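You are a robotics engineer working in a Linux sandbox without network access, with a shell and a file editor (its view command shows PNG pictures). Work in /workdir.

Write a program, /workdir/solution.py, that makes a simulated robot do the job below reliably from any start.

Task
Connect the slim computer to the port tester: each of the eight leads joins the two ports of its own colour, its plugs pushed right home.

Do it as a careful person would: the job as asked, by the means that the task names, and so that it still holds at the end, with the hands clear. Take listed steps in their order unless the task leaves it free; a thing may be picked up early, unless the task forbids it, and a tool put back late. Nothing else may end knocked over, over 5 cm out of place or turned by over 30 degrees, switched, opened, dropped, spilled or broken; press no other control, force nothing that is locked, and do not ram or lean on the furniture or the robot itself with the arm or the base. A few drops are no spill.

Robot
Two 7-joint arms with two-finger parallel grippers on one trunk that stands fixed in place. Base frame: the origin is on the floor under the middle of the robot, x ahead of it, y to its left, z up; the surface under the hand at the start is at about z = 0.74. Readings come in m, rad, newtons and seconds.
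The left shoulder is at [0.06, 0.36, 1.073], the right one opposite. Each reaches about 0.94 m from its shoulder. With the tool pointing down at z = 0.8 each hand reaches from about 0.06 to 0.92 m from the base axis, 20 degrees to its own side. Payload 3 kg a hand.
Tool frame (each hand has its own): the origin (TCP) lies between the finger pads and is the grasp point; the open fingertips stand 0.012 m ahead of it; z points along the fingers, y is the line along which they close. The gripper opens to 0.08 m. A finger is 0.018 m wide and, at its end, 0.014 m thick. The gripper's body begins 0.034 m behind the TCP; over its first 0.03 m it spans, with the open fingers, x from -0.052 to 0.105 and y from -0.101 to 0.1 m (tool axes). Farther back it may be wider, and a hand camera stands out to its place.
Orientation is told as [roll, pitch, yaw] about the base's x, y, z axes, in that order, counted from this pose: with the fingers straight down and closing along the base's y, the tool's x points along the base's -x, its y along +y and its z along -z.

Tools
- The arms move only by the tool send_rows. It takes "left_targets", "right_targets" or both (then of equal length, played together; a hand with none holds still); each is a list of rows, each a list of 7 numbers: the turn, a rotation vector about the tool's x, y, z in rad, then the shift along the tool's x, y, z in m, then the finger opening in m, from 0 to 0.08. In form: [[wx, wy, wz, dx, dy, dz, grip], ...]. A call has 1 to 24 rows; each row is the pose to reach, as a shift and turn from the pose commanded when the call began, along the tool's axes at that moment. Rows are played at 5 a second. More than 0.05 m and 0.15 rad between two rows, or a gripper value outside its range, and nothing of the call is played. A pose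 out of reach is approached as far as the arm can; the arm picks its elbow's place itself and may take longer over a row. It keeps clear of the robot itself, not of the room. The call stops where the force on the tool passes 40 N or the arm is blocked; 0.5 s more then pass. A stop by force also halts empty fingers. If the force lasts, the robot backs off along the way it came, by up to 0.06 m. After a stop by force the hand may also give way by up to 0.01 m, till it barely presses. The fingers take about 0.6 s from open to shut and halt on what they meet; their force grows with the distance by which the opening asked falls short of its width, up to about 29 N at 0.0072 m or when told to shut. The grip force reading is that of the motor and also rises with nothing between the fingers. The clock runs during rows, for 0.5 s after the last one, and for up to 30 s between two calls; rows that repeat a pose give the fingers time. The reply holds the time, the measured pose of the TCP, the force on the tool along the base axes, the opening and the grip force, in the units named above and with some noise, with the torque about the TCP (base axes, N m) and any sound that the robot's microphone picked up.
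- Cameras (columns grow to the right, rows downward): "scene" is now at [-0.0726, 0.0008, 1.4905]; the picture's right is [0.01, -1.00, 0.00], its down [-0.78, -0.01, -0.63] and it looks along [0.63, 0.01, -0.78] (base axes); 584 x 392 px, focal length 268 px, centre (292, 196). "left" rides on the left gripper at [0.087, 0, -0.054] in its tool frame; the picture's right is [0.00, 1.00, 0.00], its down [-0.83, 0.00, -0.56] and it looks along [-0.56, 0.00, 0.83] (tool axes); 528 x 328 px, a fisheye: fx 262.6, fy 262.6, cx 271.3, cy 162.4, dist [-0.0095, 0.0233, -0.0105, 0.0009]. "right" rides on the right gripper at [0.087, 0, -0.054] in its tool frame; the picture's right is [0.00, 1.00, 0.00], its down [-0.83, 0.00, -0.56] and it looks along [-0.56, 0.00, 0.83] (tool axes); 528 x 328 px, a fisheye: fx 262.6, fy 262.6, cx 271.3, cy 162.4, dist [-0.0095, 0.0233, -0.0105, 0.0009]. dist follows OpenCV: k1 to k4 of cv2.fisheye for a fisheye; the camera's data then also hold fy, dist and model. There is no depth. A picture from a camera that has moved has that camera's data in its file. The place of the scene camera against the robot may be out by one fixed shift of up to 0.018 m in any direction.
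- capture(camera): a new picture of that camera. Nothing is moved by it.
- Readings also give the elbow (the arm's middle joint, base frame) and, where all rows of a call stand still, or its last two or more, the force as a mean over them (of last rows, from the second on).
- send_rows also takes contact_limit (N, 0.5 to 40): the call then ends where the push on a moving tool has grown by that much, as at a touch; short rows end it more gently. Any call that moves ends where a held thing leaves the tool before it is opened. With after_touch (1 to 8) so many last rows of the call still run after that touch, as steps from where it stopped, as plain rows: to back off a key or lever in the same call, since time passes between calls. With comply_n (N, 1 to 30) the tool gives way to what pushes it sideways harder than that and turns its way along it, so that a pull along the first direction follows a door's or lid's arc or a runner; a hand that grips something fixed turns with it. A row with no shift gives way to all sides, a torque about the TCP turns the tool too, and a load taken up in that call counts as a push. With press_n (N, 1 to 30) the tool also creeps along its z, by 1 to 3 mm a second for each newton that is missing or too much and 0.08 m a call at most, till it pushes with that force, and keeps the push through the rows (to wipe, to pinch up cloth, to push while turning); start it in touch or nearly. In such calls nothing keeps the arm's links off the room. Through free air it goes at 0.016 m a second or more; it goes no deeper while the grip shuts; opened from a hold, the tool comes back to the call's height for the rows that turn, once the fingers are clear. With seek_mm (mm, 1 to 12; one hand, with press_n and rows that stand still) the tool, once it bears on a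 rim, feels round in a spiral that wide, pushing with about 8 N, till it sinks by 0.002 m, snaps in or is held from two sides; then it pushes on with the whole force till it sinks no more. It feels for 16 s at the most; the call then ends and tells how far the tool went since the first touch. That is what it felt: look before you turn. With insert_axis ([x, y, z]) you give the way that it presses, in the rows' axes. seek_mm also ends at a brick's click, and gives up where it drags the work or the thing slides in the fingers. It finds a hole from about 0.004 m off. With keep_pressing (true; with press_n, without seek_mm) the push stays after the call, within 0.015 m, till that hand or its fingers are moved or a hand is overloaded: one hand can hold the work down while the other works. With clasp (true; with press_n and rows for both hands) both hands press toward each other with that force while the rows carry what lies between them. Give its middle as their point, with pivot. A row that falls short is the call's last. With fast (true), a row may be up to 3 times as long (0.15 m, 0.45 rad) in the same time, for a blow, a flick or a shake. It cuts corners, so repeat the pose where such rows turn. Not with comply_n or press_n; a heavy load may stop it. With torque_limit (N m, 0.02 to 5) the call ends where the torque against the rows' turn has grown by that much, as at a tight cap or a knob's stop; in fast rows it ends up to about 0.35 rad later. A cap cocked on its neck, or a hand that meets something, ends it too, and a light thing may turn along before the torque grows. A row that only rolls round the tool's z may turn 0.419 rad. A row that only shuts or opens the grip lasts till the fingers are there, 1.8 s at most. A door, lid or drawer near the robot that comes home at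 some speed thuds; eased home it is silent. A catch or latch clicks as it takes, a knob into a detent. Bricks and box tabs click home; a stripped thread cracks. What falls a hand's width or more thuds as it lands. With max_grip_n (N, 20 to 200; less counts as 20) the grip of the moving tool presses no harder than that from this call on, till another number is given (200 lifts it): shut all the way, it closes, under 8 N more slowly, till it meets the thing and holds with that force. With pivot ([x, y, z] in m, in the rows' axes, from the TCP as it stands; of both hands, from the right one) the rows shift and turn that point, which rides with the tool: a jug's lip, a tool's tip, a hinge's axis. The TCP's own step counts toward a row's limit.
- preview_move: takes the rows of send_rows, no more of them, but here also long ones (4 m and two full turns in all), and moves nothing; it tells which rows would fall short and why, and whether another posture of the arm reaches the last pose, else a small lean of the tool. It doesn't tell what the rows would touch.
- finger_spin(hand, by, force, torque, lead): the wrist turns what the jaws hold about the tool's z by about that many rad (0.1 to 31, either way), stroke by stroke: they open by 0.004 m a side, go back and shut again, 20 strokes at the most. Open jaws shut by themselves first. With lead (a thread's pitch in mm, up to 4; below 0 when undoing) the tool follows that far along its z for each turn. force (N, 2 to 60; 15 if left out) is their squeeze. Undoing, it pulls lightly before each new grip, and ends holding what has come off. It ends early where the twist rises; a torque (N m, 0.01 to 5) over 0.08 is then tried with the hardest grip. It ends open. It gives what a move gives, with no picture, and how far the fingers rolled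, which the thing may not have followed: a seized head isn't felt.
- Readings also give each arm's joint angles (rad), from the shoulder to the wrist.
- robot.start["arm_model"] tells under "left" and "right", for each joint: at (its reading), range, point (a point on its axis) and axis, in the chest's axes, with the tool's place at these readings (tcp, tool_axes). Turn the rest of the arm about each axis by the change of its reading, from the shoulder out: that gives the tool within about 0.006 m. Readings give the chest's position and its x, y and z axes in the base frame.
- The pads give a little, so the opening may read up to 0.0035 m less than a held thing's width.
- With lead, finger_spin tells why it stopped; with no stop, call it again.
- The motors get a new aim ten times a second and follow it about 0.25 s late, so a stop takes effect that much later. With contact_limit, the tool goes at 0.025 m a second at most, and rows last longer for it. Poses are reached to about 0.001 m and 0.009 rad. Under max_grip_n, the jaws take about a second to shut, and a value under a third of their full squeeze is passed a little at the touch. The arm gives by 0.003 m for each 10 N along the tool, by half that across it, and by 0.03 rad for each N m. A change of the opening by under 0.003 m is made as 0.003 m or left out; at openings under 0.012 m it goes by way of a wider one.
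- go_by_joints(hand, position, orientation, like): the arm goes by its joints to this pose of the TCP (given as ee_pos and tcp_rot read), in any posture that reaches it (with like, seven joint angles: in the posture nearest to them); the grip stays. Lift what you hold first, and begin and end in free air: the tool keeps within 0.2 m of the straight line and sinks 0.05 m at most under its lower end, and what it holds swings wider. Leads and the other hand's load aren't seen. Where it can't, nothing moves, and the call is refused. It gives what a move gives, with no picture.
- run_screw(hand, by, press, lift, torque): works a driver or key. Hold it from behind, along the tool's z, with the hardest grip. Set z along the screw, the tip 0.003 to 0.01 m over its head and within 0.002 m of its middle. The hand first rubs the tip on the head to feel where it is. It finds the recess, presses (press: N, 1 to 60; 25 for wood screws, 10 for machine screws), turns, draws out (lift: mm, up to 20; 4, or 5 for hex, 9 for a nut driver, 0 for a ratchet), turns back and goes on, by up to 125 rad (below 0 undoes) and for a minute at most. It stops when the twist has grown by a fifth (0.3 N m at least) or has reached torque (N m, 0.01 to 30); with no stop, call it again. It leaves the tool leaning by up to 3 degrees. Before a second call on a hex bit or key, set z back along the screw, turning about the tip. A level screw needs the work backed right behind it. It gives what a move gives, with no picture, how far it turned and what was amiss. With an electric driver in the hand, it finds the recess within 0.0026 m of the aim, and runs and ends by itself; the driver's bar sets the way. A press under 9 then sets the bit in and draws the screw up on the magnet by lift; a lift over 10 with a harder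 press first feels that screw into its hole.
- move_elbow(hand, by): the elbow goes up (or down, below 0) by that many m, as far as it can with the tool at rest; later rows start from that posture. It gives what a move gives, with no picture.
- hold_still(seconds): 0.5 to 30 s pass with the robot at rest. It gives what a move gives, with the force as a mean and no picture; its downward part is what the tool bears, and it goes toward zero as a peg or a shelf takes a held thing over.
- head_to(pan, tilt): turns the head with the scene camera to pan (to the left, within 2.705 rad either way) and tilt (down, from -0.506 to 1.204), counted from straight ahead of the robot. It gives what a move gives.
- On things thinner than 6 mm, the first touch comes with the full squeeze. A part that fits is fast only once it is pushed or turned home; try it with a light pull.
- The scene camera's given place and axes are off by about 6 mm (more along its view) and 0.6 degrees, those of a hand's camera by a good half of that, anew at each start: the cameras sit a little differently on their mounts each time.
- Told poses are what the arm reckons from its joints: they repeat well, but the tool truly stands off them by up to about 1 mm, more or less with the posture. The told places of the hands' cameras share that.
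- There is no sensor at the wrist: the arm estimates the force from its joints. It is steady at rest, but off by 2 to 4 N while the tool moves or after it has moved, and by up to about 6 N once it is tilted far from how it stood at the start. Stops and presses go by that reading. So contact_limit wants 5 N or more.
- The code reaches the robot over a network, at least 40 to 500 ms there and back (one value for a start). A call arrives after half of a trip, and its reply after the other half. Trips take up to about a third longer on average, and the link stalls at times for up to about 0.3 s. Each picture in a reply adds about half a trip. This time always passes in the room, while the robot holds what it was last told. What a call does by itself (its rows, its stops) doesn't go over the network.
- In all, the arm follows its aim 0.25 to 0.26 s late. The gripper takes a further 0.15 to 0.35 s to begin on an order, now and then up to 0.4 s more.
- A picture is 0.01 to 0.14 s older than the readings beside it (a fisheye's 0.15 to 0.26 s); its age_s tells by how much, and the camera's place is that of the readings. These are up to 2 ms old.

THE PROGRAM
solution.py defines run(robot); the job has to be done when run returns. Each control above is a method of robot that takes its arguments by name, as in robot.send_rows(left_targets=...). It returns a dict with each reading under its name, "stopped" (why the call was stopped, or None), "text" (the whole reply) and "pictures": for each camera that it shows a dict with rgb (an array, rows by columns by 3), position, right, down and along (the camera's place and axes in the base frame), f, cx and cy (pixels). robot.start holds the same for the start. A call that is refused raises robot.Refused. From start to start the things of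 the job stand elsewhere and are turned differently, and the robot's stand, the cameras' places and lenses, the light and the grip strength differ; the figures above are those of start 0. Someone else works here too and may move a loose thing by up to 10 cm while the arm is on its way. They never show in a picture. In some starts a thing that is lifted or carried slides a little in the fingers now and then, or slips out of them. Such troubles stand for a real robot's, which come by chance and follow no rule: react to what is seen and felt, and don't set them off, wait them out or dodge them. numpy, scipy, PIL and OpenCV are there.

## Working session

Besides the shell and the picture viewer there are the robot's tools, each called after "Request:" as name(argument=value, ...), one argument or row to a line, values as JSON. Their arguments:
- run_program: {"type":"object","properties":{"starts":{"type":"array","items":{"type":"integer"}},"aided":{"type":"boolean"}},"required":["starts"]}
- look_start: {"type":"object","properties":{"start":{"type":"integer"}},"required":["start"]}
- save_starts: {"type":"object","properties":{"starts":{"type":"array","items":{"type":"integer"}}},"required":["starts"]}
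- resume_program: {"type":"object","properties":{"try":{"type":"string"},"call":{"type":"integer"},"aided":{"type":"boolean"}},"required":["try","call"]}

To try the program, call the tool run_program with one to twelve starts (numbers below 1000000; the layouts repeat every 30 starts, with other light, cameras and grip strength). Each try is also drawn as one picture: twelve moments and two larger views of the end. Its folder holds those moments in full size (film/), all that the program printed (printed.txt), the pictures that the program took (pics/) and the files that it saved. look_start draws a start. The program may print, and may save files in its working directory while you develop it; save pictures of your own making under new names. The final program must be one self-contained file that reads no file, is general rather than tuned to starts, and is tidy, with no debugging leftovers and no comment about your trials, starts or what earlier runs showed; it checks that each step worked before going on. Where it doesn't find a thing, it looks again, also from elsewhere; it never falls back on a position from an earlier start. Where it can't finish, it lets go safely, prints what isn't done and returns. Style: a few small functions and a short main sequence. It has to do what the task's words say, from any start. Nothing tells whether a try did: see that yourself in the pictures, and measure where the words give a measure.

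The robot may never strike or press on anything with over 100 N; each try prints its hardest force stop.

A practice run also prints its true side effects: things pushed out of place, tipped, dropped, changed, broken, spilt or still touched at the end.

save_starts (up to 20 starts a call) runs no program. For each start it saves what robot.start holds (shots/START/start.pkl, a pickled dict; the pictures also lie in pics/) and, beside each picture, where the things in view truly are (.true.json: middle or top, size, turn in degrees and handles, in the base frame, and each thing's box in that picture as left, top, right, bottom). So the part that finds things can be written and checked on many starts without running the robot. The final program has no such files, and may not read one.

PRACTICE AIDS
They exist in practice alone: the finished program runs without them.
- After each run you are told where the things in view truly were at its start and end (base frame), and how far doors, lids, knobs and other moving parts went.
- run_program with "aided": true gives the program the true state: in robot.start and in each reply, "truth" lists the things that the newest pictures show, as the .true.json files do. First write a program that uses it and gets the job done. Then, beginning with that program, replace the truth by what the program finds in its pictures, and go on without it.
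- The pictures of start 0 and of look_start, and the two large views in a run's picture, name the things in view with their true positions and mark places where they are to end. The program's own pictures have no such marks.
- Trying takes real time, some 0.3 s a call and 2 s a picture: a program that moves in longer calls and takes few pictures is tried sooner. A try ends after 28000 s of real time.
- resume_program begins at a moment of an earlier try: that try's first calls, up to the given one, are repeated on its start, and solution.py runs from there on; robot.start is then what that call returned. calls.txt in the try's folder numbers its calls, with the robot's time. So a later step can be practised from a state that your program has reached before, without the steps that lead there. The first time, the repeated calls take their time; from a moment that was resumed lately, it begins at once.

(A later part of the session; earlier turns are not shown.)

```bash
cd /workdir && cat dev/p3_plug.py dev/p4_hand.py
```

```text
# ---------------------------------------------------------------- the leads

Plug = namedtuple("Plug", "colour frame score")
CLEAR = 1.15


class Plan:
    """The table from straight above, each spot from the nearest view: what colour of lead lies where."""

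    def __init__(self, views, edge, frame, xs, ys, step):
        self.frame = pose(*frame[:2, 3], TABLE + 0.007, yaw=heading(frame))
        self.step, self.corner = step, np.array([xs[0], ys[0]])
        xs, ys = np.arange(*xs, step), np.arange(*ys, step)
        self.points = place(self.frame, grid(xs, ys, [0])).reshape(len(xs), -1, 3)
        self.on_table = local(edge, self.points)[..., 0] > 0.001
        self.rgb = np.zeros(self.points.shape, np.float32); self.sum = 1e-30  # dbg
        likes, nearness = zip(*map(self.redraw, views))
        self.seen = np.float32(sum(nearness) > 0)
        self.like = sum(like * near[..., None] for like, near in zip(likes, nearness)) / (sum(nearness) + 1e-30)[..., None]
        disc = cv2.getStructuringElement(cv2.MORPH_ELLIPSE, (round(0.007 / step),) * 2)
        self.thick = cv2.morphologyEx(self.like, cv2.MORPH_OPEN, disc)

    def redraw(self, view):
        pixels = view.project(self.points)
        seen = view.shows(pixels) & self.on_table
        u, v = pixels[seen].T.astype(int)
        seen[seen] = view.hidden[v, u] == 0
        rgb = np.clip(view.sample(pixels), 0, 255)
        away = np.linalg.norm(self.points[..., :2] - view.frame[:2, 3], axis=2)
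        grey = table_grey(rgb[seen & (away < 0.25)])
        light = np.where(seen & (abs(chroma(rgb / grey)) < 0.06), rgb[..., 0] / grey[0], 1)
        sparse = percentile_filter(light[::8, ::8], 65, 13).clip(0.7, 1.3)
        light = cv2.resize(cv2.blur(sparse, (5, 5)), light.shape[::-1])
        w = (seen * np.exp(-away / 0.015))[..., None]; self.rgb = self.rgb + w * rgb; self.sum = self.sum + w  # dbg
        return likeness(rgb, light[..., None] * grey), np.float32(seen * np.exp(-away / 0.015))

    def cells(self, points):
        return ((local(self.frame, points)[..., 1::-1] - self.corner[::-1]) / self.step).astype(np.float32)

    def mark(self, plug):
        """Enter a plug's metal tip, which has no colour of its own, among the thick things."""
        kind, outline = KINDS[plug.colour], np.zeros(self.seen.shape, np.uint8)
        corners = place(plug.frame, grid([-0.005, kind.tip], np.array([-0.5, 0.5]) * (kind.width - 0.004), [0]))
        cv2.fillConvexPoly(outline, cv2.convexHull(np.int32(self.cells(corners))), 1)
        self.thick[outline > 0, COLOURS.index(plug.colour)] = 1

    def read(self, layer, points):
        cells = self.cells(points)
        found = cv2.remap(layer, cells.reshape(len(cells), -1, 2), None, cv2.INTER_LINEAR)
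        return found.reshape(points.shape[:-1] + layer.shape[2:])

    def foreign(self, layer, colour, points):
        """How much a layer shows of the other colours at these points."""
        return np.delete(self.read(layer, points), COLOURS.index(colour), -1).max(-1)

    def shows(self, plug):
        around = place(plug.frame, grid([-0.025, -0.012, 0.002], [-0.004, 0.004], [0]))
        return self.read(self.seen, around).min() > 0.5


def match_plug(plan, colour, middle):
    """The plug that best explains a thick spot of its colour."""
    kind, layer = KINDS[colour], np.ascontiguousarray(plan.like[..., COLOURS.index(colour)])
    xs, half = np.linspace(-kind.body / 2 + 0.002, kind.body / 2 - 0.002, 6), kind.width / 2
    body = grid(xs, np.linspace(0.002 - half, half - 0.002, 3), [0])
    flanks = grid(xs, [-half - 0.005, half + 0.005], [0])
    ahead = grid(kind.body / 2 + np.array([0.005, 0.012, 0.019]), [-0.003, 0, 0.003], [0])
    onward = np.array([(kind.body / 2 + far * np.cos(t), far * np.sin(t), 0) for far in (0.018, 0.026) for t in np.linspace(-0.7, 0.7, 11)])
    shoulders = grid(-kind.body / 2 - np.array([0.012, 0.018]), [-0.007, 0.007], [0])
    cable = grid(-kind.body / 2 - np.array([0.008, 0.016, 0.024, 0.032]), [-0.002, 0, 0.002], [0])
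    best = Plug(colour, pose(*middle), -1)
    for yaws, reach in ((np.arange(0, 6.28, 0.2), 0.01), (np.linspace(-0.12, 0.12, 9), 0.002)):
        frames = np.array([best.frame @ pose(yaw=yaw) for yaw in yaws])
        shifts = grid(np.linspace(-reach, reach, 9), np.linspace(-0.002, 0.002, 3), [0])

        def found(marks):
            points = np.einsum("fij,spj->fspi", frames[:, :3, :3], shifts[:, None] + marks) + best.frame[:3, 3]
            return plan.read(layer, points)

        trail = found(cable).reshape(len(yaws), -1, 4, 3).max(-1).mean(-1)
        goes_on = found(onward).reshape(len(yaws), -1, 2, 11).max(-1).min(-1)
        score = (found(body).mean(-1) + 0.5 * trail - found(flanks).mean(-1)
                 - 0.6 * found(ahead).mean(-1) - 0.4 * goes_on - 0.5 * found(shoulders).mean(-1))
        i, j = np.unravel_index(score.argmax(), score.shape)
        best = Plug(colour, frames[i] @ pose(*shifts[j]), float(score[i, j]))
    frame = best.frame @ pose(kind.body / 2)
    frame[2, 3] = TABLE + kind.height / 2
    return best._replace(frame=frame)


def find_plugs(plan, colours):
    plugs, cells = [], round(0.03 / plan.step)
    for colour in colours:
        thick = cv2.GaussianBlur(plan.like[..., COLOURS.index(colour)], (0, 0), 0.004 / plan.step)
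        for _ in range(12):
            row, column = np.unravel_index(thick.argmax(), thick.shape)
            if thick[row, column] < 0.45:
                break
            plugs.append(match_plug(plan, colour, plan.points[row, column]))
            cv2.circle(thick, (int(column), int(row)), cells, 0, -1)
    return [plug for plug in plugs if plug.score > 0.6 and plan.shows(plug)]


def trace(plan, colour, start):
    """Points on a lead's cable, and how far along it each lies from a start."""
    like, thick = (layer[..., COLOURS.index(colour)] for layer in (plan.like, plan.thick))
    thin = (cv2.blur(like, (3, 3)) > 0.3) & (cv2.dilate(thick, np.ones((5, 5))) < 0.3)
    points = np.vstack([start[:3, 3], plan.points[::3, ::3][thin[::3, ::3]]])
    tree = cKDTree(points[:, :2])
    along = dijkstra(tree.sparse_distance_matrix(tree, 0.03, output_type="coo_matrix").tocsr(), indices=0)
    return points[np.isfinite(along)], along[np.isfinite(along)]


def cable_of(plan, plug):
    return trace(plan, plug.colour, plug.frame @ pose(-0.04))


def plug_corners(kind):
    """The corners of a plug's body: a cylinder or a cuboid, with bevelled edges."""
    if kind.round:
        ring = np.exp(1j * np.arange(16) * np.pi / 8) * kind.width / 2
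        return np.array([(x, at.real, at.imag) for x in (-0.0003, 0.0003 - kind.body) for at in ring])
    half = np.array([kind.body, kind.width, kind.height]) / 2
    signs = grid(*[[-1, 1]] * 3)
    return (signs[:, None] * (half - 0.0012 * (1 - np.eye(3)))).reshape(-1, 3) - (kind.body / 2, 0, 0)


def plug_edges(view, plug, reach):
    """Points on the outline of a plug's body (its frame), with the pixel and the normal seen for each."""
    kind = KINDS[plug.colour]
    corners = plug_corners(kind)
    flat = view.project(place(plug.frame, corners))
    ring = cv2.convexHull(np.float32(flat), returnPoints=False)[:, 0]
    ring = np.r_[ring, ring[0]]
    lengths = np.r_[0, np.linalg.norm(np.diff(flat[ring], axis=0), axis=1).cumsum()]
    marks = np.arange(0.5, 64) / 64 * lengths[-1]
    points = np.stack([np.interp(marks, lengths, corners[ring, i]) for i in range(3)], 1)
    along = np.diff(flat[ring], axis=0)[np.searchsorted(lengths, marks) - 1]
    normals = along[:, ::-1] * (1, -1) / np.linalg.norm(along, axis=1, keepdims=True)
    pixels = view.project(place(plug.frame, points))
    normals *= np.sign(((pixels - flat.mean(0)) * normals).sum(1))[:, None]
    steps = np.arange(-reach, reach + 0.1, 0.25)
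    profile = view.sample(pixels[:, None] + steps[:, None] * normals[:, None])
    around = view.colour_at(place(plug.frame, grid(np.linspace(-0.06, 0.03, 12), np.linspace(-0.05, 0.05, 12), [0])))
    light = (profile / table_grey(around)).mean(-1)
    body = {"black": -1.5 * light.clip(0, 0.8), "white": 2 * np.log(light.clip(0.7))}.get(plug.colour)
    if body is None:
        body = likeness(profile, table_grey(around))[..., COLOURS.index(plug.colour)]
    fall = np.maximum(-gaussian_filter1d(body, 2, order=1, mode="nearest"), 1e-6)
    offset = fall ** 4 @ steps / (fall ** 4).sum(1)
    beside_relief = (points[:, 0] > 0.0013 - kind.body) | (abs(points[:, 1]) > 0.0045)
    good = (fall.max(1) > 0.025) & (abs(offset) < 0.8 * reach) & beside_relief
    return points[good], (pixels + offset[:, None] * normals)[good], normals[good]


def fit_plug(views, plug):
    """The plug, flat or on its edge, fitted to its outline in several views; its score is the share of the outline found."""
    kind = KINDS[plug.colour]
    guesses = [pose(0.002), pose(-0.004)] + [pose(z=(kind.width - kind.height) / 2, roll=np.pi / 2)] * (not kind.round)
    return max((fit_outline(views, plug._replace(frame=plug.frame @ guess)) for guess in guesses), key=lambda fit: fit.score)


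def fit_outline(views, plug):
    spread = [3e-3, 3e-3, 2e-3, 1e-4 if KINDS[plug.colour].round else 0.08, 0.06, 0.1, 0.5]
    guess, change = plug.frame, np.zeros(7)
    for reach in (8, 6, 4, 3):
        edges = [plug_edges(view, plug, reach) for view in views]

        def misfit(x):
            return np.concatenate([edge_misfit(v, guess @ twist(x[:6]), e) + 4 * (x[6] - 0.45) for v, e in zip(views, edges)]) / reach

        change = solve(misfit, spread, change, rounds=3)
        found = (abs(misfit(change)) < 1.5).sum() / 64 / len(views)
        plug = Plug(plug.colour, guess @ twist(change[:6]), found - 0.1 * abs(change[6]))
    return plug


def front_edge(view, plug):
    """How much higher a held plug's front edge is seen than expected, its slope, and how far it is from straight."""
    kind = KINDS[plug.colour]
    across, heights = np.linspace(-1, 1, 15) * (kind.width / 2 - 0.003), np.arange(-0.007, 0.007, 0.0001)
    crown = np.sqrt(kind.width ** 2 / 4 - across ** 2) if kind.round else np.full(15, kind.height / 2)
    points = grid([-0.0003 if kind.round else -0.0012], across, heights).reshape(15, -1, 3) + crown[:, None, None] * (0, 0, 1)
    rgb = view.colour_at(place(plug.frame, points))
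    if plug.colour in ("black", "white"):
        unlike = np.linalg.norm(rgb - np.median(rgb[5:10, 20:45], (0, 1)), axis=2)
    else:
        unlike = -(chroma(rgb) / chroma(kind.tint)).real
    rise = gaussian_filter1d(unlike, 3, order=1).clip(1e-6)
    typical = np.median(rise, 0)
    first = np.argmax(typical > 0.4 * typical.max())
    height = heights[first + typical[first:first + 8].argmax()]
    weight = (rise * np.exp(-((heights - height) / 0.0012) ** 2)) ** 4
    found = weight @ heights / weight.sum(1)
    line = solve(lambda x: (x[0] + x[1] * across - found) / 6e-5, [0.005, 0.3], np.array([height, 0]), rounds=8)
    return *line, np.median(abs(line[0] + line[1] * across - found))


def on_edge(plug):
    return abs(plug.frame[2, 1]) > 0.7


def standing_height(plug):
    return KINDS[plug.colour].width if on_edge(plug) else KINDS[plug.colour].height
# ---------------------------------------------------------------- the hands

POSTURE = [-0.7, -0.3, 0.8, 2.3, 0.35, 0.9, -0.3]
HULL = np.vstack([grid([-0.016, 0.016], np.linspace(-0.095, 0.095, 13), [0.033]),
                  grid([-0.025, 0.025], np.linspace(-0.103, 0.103, 13), [0.052]),
                  grid([-0.032, 0.032], np.linspace(-0.103, 0.103, 13), [0.075]),
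                  grid([-0.088, -0.05, 0.03, 0.054], [-0.024, 0, 0.024], [0.044]),
                  grid([-0.107], [-0.024, 0, 0.024], [0.062]),
                  grid([-0.01, 0.01], [-0.027, 0.027], [-0.012, 0.005]), grid([-0.01, 0.01], [-0.04, 0.04], [0.02])])


class Hand:
    """One arm with its camera and its box. Its frame has x ahead of the camera and z up the hand."""

    def __init__(self, robot, side):
        self.robot, self.side, self.out = robot, side, 1 if side == "left" else -1
        self.shoulder = pose(*robot.start["arm_model"][side]["point"][0])
        self.other = self.box = self.first_box = self.edge = None
        self.mount, self.order, self.home = np.zeros(6), [], set()
        self.grip, self.held, self.heard, self.tries, self.lies = OPEN, None, set(), Counter(), {}
        self.read(robot.start)
        self.aim, self.yaw = self.tool, heading(self.tool)

    def read(self, reply):
        self.tool = pose(*reply[f"{self.side}_ee_pos"], *reply[f"{self.side}_tcp_rot"])
        self.force = np.array(reply[f"{self.side}_wrist_force"])
        self.width, self.joints = reply[f"{self.side}_width"], np.array(reply[f"{self.side}_joint angles"])
        self.listen(reply)

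    def listen(self, reply):
        """A plug snaps as it goes home and pops as it comes out."""
        sounds = "".join(line for line in reply["text"].splitlines() if line.startswith("heard"))
        self.heard.update(sound for sound in ("snap", "pop") if sound in sounds)

    def bearing(self, frame):
        """The direction from the shoulder to a pose."""
        ahead, aside = frame[:2, 3] - self.shoulder[:2, 3]
        return np.arctan2(aside, ahead)

    def numbers(self, frame, last_yaw=0.0):
        """A pose as six numbers, with the yaw counted so that the wrist gets there from the last one."""
        roll, pitch, yaw = angles(frame)
        yaws = yaw + 2 * np.pi * np.arange(-1, 2)
        strain = np.maximum(abs(self.out * (yaws - self.bearing(frame)) + 0.6) - 2.9, 0)
        return np.array([*frame[:3, 3], roll, pitch, yaws[np.argmin(abs(yaws - last_yaw) + 12 * strain)]])

    def rows(self, frames):
        changes = [between(self.aim @ FINGERS_DOWN, frame @ FINGERS_DOWN) for frame in frames]
        return [[*map(float, change[3:]), *map(float, change[:3]), float(self.grip)] for change in changes]

    def played(self, frames, reply):
        """Take in the reply to these poses; tell whether the hand went all the way."""
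        self.read(reply)
        short = f"{self.side} hand out of reach" in reply["text"] and np.linalg.norm(between(frames[-1], self.tool)) > 0.003
        self.aim = self.tool if reply["stopped"] or short else frames[-1]
        self.yaw = np.unwrap([self.yaw, *map(heading, frames), heading(self.aim)])[-1]
        return not (reply["stopped"] or short)

    def go(self, *frames, **how):
        return move({self: frames}, **how)

    def reach(self, goal):
        """Go to a pose in free air and take out what the arm misses it by."""
        arrived = self.go(goal, step=0.02, rest=1)
        miss = between(self.aim, self.tool)
        if arrived and (np.linalg.norm(miss[:3]) > 0.0009 or np.linalg.norm(miss[3:]) > 0.012):
            self.aim = self.aim @ twist(0.7 * miss)
            arrived = self.go(goal, rest=1)
        return arrived

        self.grip = opening
        return self.go(self.aim, rest=3)

    def above(self, height):
        """The present pose, at least so high over the table."""
        return raised(self.aim, max(TABLE + height - self.aim[2, 3], 0))

    def look(self):
        reply = self.robot.capture(camera=self.side)
        self.listen(reply)
        view = View(reply["pictures"][self.side], self.mount)
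        for side in (1, -1):
            span = side * (self.width / 2 + np.array([-0.002, FINGER_THICK + 0.003]))
            view.hide(self.tool, [-0.011, 0.011], span, [-FINGER_TIP - 0.002, 0.01])
            view.hide(self.tool, [-0.011, 0.011], span + side * 0.012, [0.006, 0.04])
        return view

    def port(self, colour):
        return self.box @ pose(*SLOTS[self.order.index(colour)])

    def lead_end(self, colour):
        """Where the cable of a lead ends on this hand's side, as last known."""
        if self.held:
            return self.aim @ pose(-0.02)
        if colour in self.home:
            return self.port(colour) @ pose(-0.06)
        return self.lies.get(colour, self.box @ pose(-0.2)) @ pose(-0.04)

    def middle(self):
        """The frame on the table between the two boxes' faces."""
        return pose(*(self.box[:2, 3] + self.other.box[:2, 3]) / 2, TABLE, yaw=0 if self.edge is None else heading(self.edge))

    def off_shoulder(self, frame, least=0.28):
        """The pose, moved ahead if the arm cannot fold that far."""
        ahead, aside = frame[:2, 3] - self.shoulder[:2, 3]
        return pose(max(np.sqrt(max(least ** 2 - aside ** 2, 0)) - ahead, 0)) @ frame

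    def fits(self, frame, margin=0.0):
        """Whether the hand can stand at a pose, clear of the boxes, their plugs and the things at the sides."""
        hull = place(frame, HULL)
        for hand in (self, self.other):
            x, y, z = local(hand.box, hull).T
            if ((x > -0.002 - margin) & (x < BOX_DEPTH) & (abs(y) < BOX_WIDTH / 2 + 0.003 + margin) & (z < TOP + 0.003)).any():
                return False
            for colour in hand.home:
                aside = abs(y - SLOTS[hand.order.index(colour), 1])
                if ((x > -0.034 - margin) & (x < 0) & (aside < 0.016 + margin) & (z < KINDS[colour].height / 2 + 0.001)).any():
                    return False
        within = abs(local(self.middle(), hull)[:, 1]).max() < ROOM + 0.04 - margin
        return within and 0.225 + margin < apart(frame, self.shoulder) < 0.79 - margin


def move(routes, step=0.045, rest=0, **limits):
    """Take each hand through its poses, all in step; tell whether they got there."""
    hands = list(routes)
    tracks = {hand: [np.r_[hand.aim[:3, 3], angles(hand.aim)[:2], hand.yaw]] for hand in hands}
    for goals in zip(*routes.values()):
        legs = {hand: hand.numbers(goal, tracks[hand][-1][5]) - tracks[hand][-1] for hand, goal in zip(hands, goals)}
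        count = max(int(max(np.linalg.norm(leg[:3]) / step, abs(leg[3:]).sum() / 0.14)) + 1 for leg in legs.values())
        for hand, leg in legs.items():
            tracks[hand] += [tracks[hand][-1] + leg * (i + 1) / count for i in range(count)]
    tracks = {hand: [pose(*at) for at in track[1:] + track[-1:] * rest] for hand, track in tracks.items()}
    for first in range(0, len(tracks[hands[0]]), 22):
        parts = {hand: track[first:first + 22] for hand, track in tracks.items()}
        reply = hands[0].robot.send_rows(**{f"{h.side}_targets": h.rows(part) for h, part in parts.items()}, **limits)
        if not all([hand.played(part, reply) for hand, part in parts.items()]):
            return False
    return True


def park(*hands):
    """Take the hands out of the way, and the arms back to their usual posture."""
    spots = {hand: pose(0.48, hand.out * 0.5, TABLE + 0.28) for hand in hands}
    move({hand: [hand.above(0.2), spot] for hand, spot in spots.items()}, step=0.04)
    for hand, spot in spots.items():
        if abs(hand.joints - POSTURE).max() > 0.9:
            hand.read(hand.robot.go_by_joints(hand=hand.side, position=spot[:3, 3].tolist(), orientation=[0, 0, 0], like=POSTURE))
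            hand.aim, hand.yaw = hand.tool, heading(hand.tool)


def study_box(hand, first_look):
    """Find the hand's box, read its colours and calibrate the camera on it."""
    hand.go(first_look, rest=2)
    box, score = spot_box(hand.look(), pose(*first_look[:2, 3] + (0.12, 0), TABLE + PORT_HEIGHT), wide=True)
    if score < 3 or hand.out * box[1, 3] < 0:
        return False
    views, boxes, order = [], [], None
    for stand in BOX_VIEWS:
        hand.go(level(box) @ pose(*stand), rest=2)
        views.append(hand.look())
        boxes.append(locate_box(views[-1], boxes[0] if boxes else box, order)[0])
        box = pose(*boxes[0][:2, 3], TABLE + PORT_HEIGHT, yaw=heading(boxes[0]))
        order = port_colours(views[0], boxes[0])
    hand.go(hand.above(0.2))
    mount, box, error = calibrate(views, boxes)
    note(hand.side, round(score, 1), "".join(c[:3] for c in order), np.round(mount * 1000, 1), hand.numbers(box), round(error, 2), np.max([agreement(v, box, order) for v in views], 0).round(1))  # dbg
    if error < 0.45 and agreement(views[0], box, order).mean() > 0.6 and abs(box[2, 3] - TABLE - PORT_HEIGHT) < 0.016:
        hand.mount, hand.box, hand.first_box, hand.order = mount, box, box, order
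    return hand.box is not None


def follow_box(hand, view):
    """Bring the box's frame up to date; tell whether the view shows the box."""
    box, support = fit_box(view, hand.box, KNOWN_BOX)
    if support < 90 or agreement(view, box, hand.order).mean() < 0.3:
        box, support = locate_box(view, hand.box, hand.order, wide=True)
    note("box", hand.side, support, np.round(between(hand.box, box) * 1000, 1), round(float(agreement(view, box, hand.order).mean()), 2))  # dbg
    if support < 45 or agreement(view, box, hand.order).mean() < 0.3:
        return False
    hand.box = box
    return True
```

```bash
cd /workdir && cat dev/p5_look.py dev/p6_ways.py
```

```text
# ---------------------------------------------------------------- looking at the table

def table_plan(hand, views, frame, xs, ys, step):
    """A plan of the table and the plugs on it, leaving out the boxes and what is plugged into them."""
    for view in views:
        for owner in (hand, hand.other):
            view.hide(owner.box, [-0.002, BOX_DEPTH], np.linspace(-0.5, 0.5, 5) * BOX_WIDTH, [0.003 - PORT_HEIGHT, TOP])
            for colour in owner.home:
                view.hide(owner.port(colour), [-0.04, 0], np.array([-0.5, 0.5]) * (KINDS[colour].width + 0.003), [-0.007, 0.007])
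    plan = Plan(views, hand.edge, frame, xs, ys, step)
    plugs = sorted(find_plugs(plan, COLOURS), key=lambda plug: -plug.score)
    plugs = [plug for plug in plugs if abs(local(hand.middle(), plug.frame[:3, 3])[1]) < ROOM + 0.02]
    for plug in plugs:
        if plug.score > CLEAR:
            plan.mark(plug)
    dump_plan(plan, plugs)  # dbg
    return plan, plugs


def body_shows(view, port, colour, back):
    """Whether a plug's body is seen so far out from its port."""
    body = grid(np.array([-0.001, 0, 0.001]) - back, np.linspace(-1, 1, 5) * (KINDS[colour].width / 2 - 0.002), [0])
    table = grid(np.linspace(-0.1, -0.01, 10), np.linspace(-0.1, 0.1, 20), [-PORT_HEIGHT])
    like = likeness(view.colour_at(place(port, body)), table_grey(view.colour_at(place(port, table))))
    note("   shows", colour, back, round(float(like[:, COLOURS.index(colour)].mean()), 2))  # dbg
    return like[:, COLOURS.index(colour)].mean() > 0.3


def look_down(hands, back, aside):
    spots = {hand: hand.middle() @ pose(-back, hand.out * aside, 0.17, pitch=0.35) for hand in hands}
    for hand in hands:
        hand.grip = OPEN
    move({hand: [hand.above(0.15), spot] for hand, spot in spots.items()}, rest=2)
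    return [hand.look() for hand in hands]


def find_edge(hands):
    """Find the table's front edge, where its grey gives way to the dark floor."""
    lines = [hands[0].middle() @ pose(yaw=yaw) @ pose(back) for yaw in np.linspace(-0.2, 0.2, 41) for back in np.arange(-0.4, -0.24, 0.002)]
    contrast = 0
    for hand, view in zip(hands, look_down(hands, 0.19, 0.25)):
        marks = grid([-0.008, -0.002, 0.002, 0.008], hand.out * np.linspace(0.05, 0.4, 20), [0])
        light = view.colour_at(np.array([place(line, marks) for line in lines])).mean(-1).reshape(-1, 4, 20)
        contrast += np.median(light[:, 2:].sum(1) - light[:, :2].sum(1), 1)
    for hand in hands:
        hand.edge = lines[contrast.argmax()]
    note("table edge", hands[0].numbers(hands[0].edge), contrast.max())  # dbg


def survey(hands):
    """Look over the whole table with both hands, and again from elsewhere if a plug is missing."""
    views = look_down(hands, 0.19, 0.25) + look_down(hands, 0.03, 0.25)
    for hand, view in zip(hands, views[2:]):
        follow_box(hand, view)
    loose = Counter(colour for hand in hands for colour in COLOURS if colour not in hand.home)
    area = hands[0].middle(), (-0.36, 0.12), (-ROOM - 0.05, ROOM + 0.05), 0.001
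    plan, plugs = table_plan(hands[0], views, *area)
    if loose - Counter(plug.colour for plug in plugs if plug.score > CLEAR):
        plan, plugs = table_plan(hands[0], views + look_down(hands, 0.02, 0.34) + look_down(hands, 0.12, 0.19), *area)
    return plan, plugs


def overlap(hand, plan, plugs):
    """How far the right and the left end of the hand's box stand over the leads; a hidden stretch is taken as straight."""
    depths = [(-1, -1)]
    for colour in {plug.colour for plug in plugs}:
        points = np.vstack([cable_of(plan, plug)[0] for plug in plugs if plug.colour == colour])
        x, y, _ = local(level(hand.box), points).T
        depths.append(np.interp([-BOX_WIDTH / 2, BOX_WIDTH / 2], np.sort(y), x[np.argsort(y)]))
    return np.max(depths, 0)


def examine(hand, plug):
    """Look at a plug from close by, from two sides: its exact pose and a plan of what lies round it."""
    spot, views = pose(*plug.frame[:2, 3], TABLE + 0.1, yaw=heading(plug.frame)), []
    stand = spot @ (pose(-0.045, yaw=np.pi) if np.cos(heading(spot) - hand.bearing(spot)) < -0.7 else pose(0.03))
    for side in (-1, 1):
        hand.go(hand.off_shoulder(stand @ pose(0, side * 0.06, pitch=0.3)), rest=2)
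        note("   joints", hand.joints)  # dbg
        views.append(hand.look())
    plan, plugs = table_plan(hand, views, spot, (-0.13, 0.06), (-0.08, 0.08), 0.0007)
    for seen in plugs:
        if seen.colour == plug.colour and apart(seen.frame, spot) < 0.045:
            return settled(fit_plug(views, seen), plan), plan
    return None, plan


def settled(plug, plan):
    """The plug, laid level on the table unless it is seen to rest on something."""
    kind, half = KINDS[plug.colour], standing_height(plug) / 2
    ends = place(plug.frame, [(0, 0, 0), (-kind.body, 0, 0)])[:, 2] - TABLE - half
    beneath = place(level(plug.frame), grid(np.arange(-0.055, kind.tip, 0.002), np.linspace(-1, 1, 12) * (kind.width / 2 + 0.003), [0]))
    note("fit", plug.colour, round(plug.score, 2), plug.frame[:3, 3], angles(plug.frame), round(crowding(plan, plug.colour, beneath), 1), np.round(ends * 1000, 1))  # dbg
    if ends.max() > (0.002 if crowding(plan, plug.colour, beneath) > 0.3 else 0.005):
        return plug
    return plug._replace(frame=pose(*plug.frame[:2, 3], TABLE + half, roll=on_edge(plug) * np.pi / 2, yaw=heading(plug.frame)))


def crowding(plan, colour, points):
    """0 where no other lead lies at these points, 1 for a cable and 3 for a plug."""
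    plugs, cables = (np.sort(plan.foreign(layer, colour, points))[-6:].mean() for layer in (plan.thick, plan.like))
    return float(2 * ramp(plugs, 0.25, 0.6) + ramp(cables, 0.25, 0.6))
# ---------------------------------------------------------------- ways to get at a plug

Way = namedtuple("Way", "deed cost frame width end direct", defaults=(None, None, False))


def grasp_at(plan, plug, back, pitch):
    """The grasp so far behind a plug's shoulder; it costs more where the fingers come down on other leads."""
    kind = KINDS[plug.colour]
    width = kind.width if back < kind.body + FINGER_WIDE / 2 else RELIEF_WIDTH
    x, y, z = place(plug.frame, (-back, 0, 0))
    beside = width / 2 + np.linspace(0.002, FINGER_THICK + 0.005, 12)
    crowd = crowding(plan, plug.colour, place(level(plug.frame), grid(np.linspace(-0.011, 0.011, 12) - back, np.r_[-beside, beside], [0])))
    tips = max(z - standing_height(plug) / 2 + 0.0015, min(TABLE + CABLE, z - 0.0017) if crowd > 0.3 else 0)
    z = tips + FINGER_TIP * np.cos(pitch) + FINGER_WIDE / 2 * np.sin(pitch)
    return Way("move", crowd + 0.6 * pitch, pose(x, y, z, pitch=pitch, yaw=heading(plug.frame)), width)


def overhung(hand, frame):
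    """Whether the cables of plugs that are home may hang over a place."""
    offsets = [local(owner.port(colour), frame[:3, 3]) * (1, owner.out, 1) for owner in (hand, hand.other) for colour in owner.home]
    return any(ahead > -0.1 and -0.12 < outward < 0.04 for ahead, outward, _ in offsets)


def has_wide_neighbour(hand, colour):
    """Whether a plug that is home leaves no room for a finger beside this one's body."""
    beside = [KINDS[other].width for other in hand.home if abs(hand.order.index(other) - hand.order.index(colour)) == 1]
    return PORT_PITCH - (KINDS[colour].width + max(beside, default=0)) / 2 < FINGER_THICK + 0.0008


def grasps(hand, plan, plug):
    """The grasps that the hand has room for: to insert the plug with, or only to move it."""
    body, by_relief = KINDS[plug.colour].body, has_wide_neighbour(hand, plug.colour)
    backs = [body - 0.005, body - 0.009, body - 0.001, body - 0.012, body + 0.002, 0.006, 0.001, body + FINGER_WIDE / 2 + 0.002]
    for rank, back in enumerate(backs):
        options = (grasp_at(plan, plug, back, pitch) for pitch in (0, 0.17, 0.34, 0.5) if pitch < 0.17 + 40 * back)
        way = next((way for way in options if hand.fits(way.frame)), None)
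        if way:
            way = way._replace(cost=way.cost * (1 + 2 * overhung(hand, way.frame)))
            pitch, on_relief = angles(way.frame)[1] - angles(plug.frame)[1], way.width == RELIEF_WIDTH
            yield way._replace(cost=way.cost + 0.03 * rank + 1.2 + on_relief)
            most = 0.12 if on_relief else -1 if by_relief else min((back - 0.013) / 0.024, 0.4)
            direct = -0.35 < pitch < most and not on_edge(plug)
            if (direct or pitch < 0.1 and back > 0.022 and not on_relief) and not beside_box(hand, plug):
                extra = 0.5 * (on_relief and not by_relief) if direct else 0.9 - 30 * min(back - 0.022, 0.005)
                yield way._replace(deed="insert", cost=way.cost + 0.03 * rank + extra, direct=direct)


def nearest_box(hand, plug):
    return level(min(hand.box, hand.other.box, key=lambda box: apart(box, plug.frame)))


def beside_box(hand, plug):
    """Whether a plug lies so far back that its lead passes under a box."""
    return local(nearest_box(hand, plug), place(plug.frame, (-0.04, 0, 0)))[0] > -0.005


def rakes(hand, plan, plug):
    """The strokes of the fingertips that draw a plug away from a box, if it lies too near one to be grasped."""
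    kind, box = KINDS[plug.colour], nearest_box(hand, plug)
    held = pose(*place(plug.frame, (-0.03, 0, 0))[:2], TABLE + 0.0135, yaw=heading(plug.frame))
    clear = [length for length in np.arange(0, 0.16, 0.005) if hand.fits(pose(*-length * box[:3, 0]) @ held, 0.004)]
    if not clear or clear[0] == 0 or beside_box(hand, plug):
        return
    far_side = local(box, place(plug.frame, grid([-0.036, 0], [-kind.width / 2, kind.width / 2], [0])))[:, 0].max()
    ahead, side, _ = local(box, place(plug.frame, (-0.02, 0, 0)))
    lane = grid(np.arange(ahead - clear[0] - 0.035, far_side + 0.025, 0.002), side + np.linspace(-0.02, 0.035, 14) * hand.out, [0])
    crowd, on_top = crowding(plan, plug.colour, place(box, lane)), standing_height(plug) - 0.002

    def fingertips(near_edge, height, pitch):
        return box @ pose(near_edge, side, TABLE + height - box[2, 3], pitch=pitch) @ pose(FINGER_WIDE / 2, 0, FINGER_TIP)

    for cost, near_edge, height in ((0.8, far_side + 0.004, 0), (1.0, far_side + 0.001, 0), (1.3, ahead - 0.003, on_top),
                                    (1.4, ahead - 0.009, on_top), (1.5, ahead - 0.014, on_top)):
        start = next(filter(hand.fits, (fingertips(near_edge, height or low, pitch) for pitch, low in ((0, 0.005), (-0.2, 0.002), (-0.4, 0.002)))), None)
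        if start is not None:
            yield Way("rake", cost + crowd + 6 * overhung(hand, held), start, end=fingertips(near_edge - clear[0] - 0.022, height or 0.005, 0))


def tugs(hand, plan, plug):
    """The grasps of a plug's cable by which the plug can be lifted out into the open."""
    points, along = cable_of(plan, plug)
    for length in np.arange(0.02, min(along.max() - 0.03, 0.25), 0.01):
        ahead, behind = (points[np.argsort(abs(along - length - side))[:5]].mean(0) for side in (-0.008, 0.008))
        frame = pose(*(ahead + behind)[:2] / 2, TABLE + FINGER_TIP + 0.001, yaw=np.arctan2(*(ahead - behind)[1::-1]))
        footprint = place(frame, grid(np.linspace(-0.011, 0.011, 12), np.linspace(-0.026, 0.026, 27), [0]))
        between_pads = place(frame, grid(np.linspace(-0.014, 0.014, 15), np.linspace(-0.011, 0.011, 12), [0]))
        if hand.fits(frame, 0.003) and np.linalg.norm(points - frame[:3, 3], axis=1).min() < 0.008:
            crowd = crowding(plan, plug.colour, footprint) + 3 * crowding(plan, plug.colour, between_pads)
            yield Way("tug", 2.5 + 8 * length + crowd, frame, CABLE, end=pose(-0.04 - length))


def cheapest(hand, plug, ways, barred):
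    """The best of the ways to deal with a plug; a deed grows dearer each time it is tried."""
    ways = [way._replace(cost=way.cost + 0.8 * hand.tries[plug.colour, way.deed]) for way in ways]
    return min((way for way in ways if not (barred and way.deed == "insert")), key=lambda way: way.cost, default=None)


def free_spot(hand, plan, colour):
    """A place on the table where a plug has room round it, can be grasped and keeps its lead nearly straight."""
    spots = place(hand.middle(), grid(np.arange(-0.29, -0.035, 0.005), hand.out * np.arange(0.1, 0.4, 0.01), [0]))
    spots = spots[local(hand.edge, spots)[:, 0] > 0.04]
    facing = pose(yaw=heading(hand.middle()) + hand.out * np.pi / 2)
    worth = -0.05 * np.linalg.norm(spots - hand.aim[:3, 3], axis=1)
    for layer, enough, length in ((plan.like, 0.03, 0.04), (plan.thick, 0.04, 0.04), (plan.thick, 0.015, 0.14)):
        taken = (np.delete(layer, COLOURS.index(colour), -1).max(-1) > 0.4) | (plan.seen == 0)
        room = cv2.distanceTransform(np.uint8(~taken), cv2.DIST_L2, 3) * plan.step
        worth += plan.read(room, spots[:, None] + place(facing, grid(-np.arange(0, length + 0.01, 0.02), [0], [0]))).min(1).clip(0, enough)
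    span = np.linalg.norm(place(facing, (-0.04, 0, 0)) + spots - hand.other.lead_end(colour)[:3, 3], axis=1)
    least, most = (0.35, LEAD - 0.1) if hand.other.held or colour in hand.other.home else (LEAD - 0.06, LEAD - 0.01)
    worth -= 0.5 * (span - most).clip(0) + 0.15 * (least - span).clip(0)
    spots = [pose(*spot) @ facing for spot in spots[np.argsort(-worth)[:600]]]
    return next((spot for spot in spots if hand.fits(spot @ pose(-0.035, 0, 0.013), 0.012)), spots[0])
```

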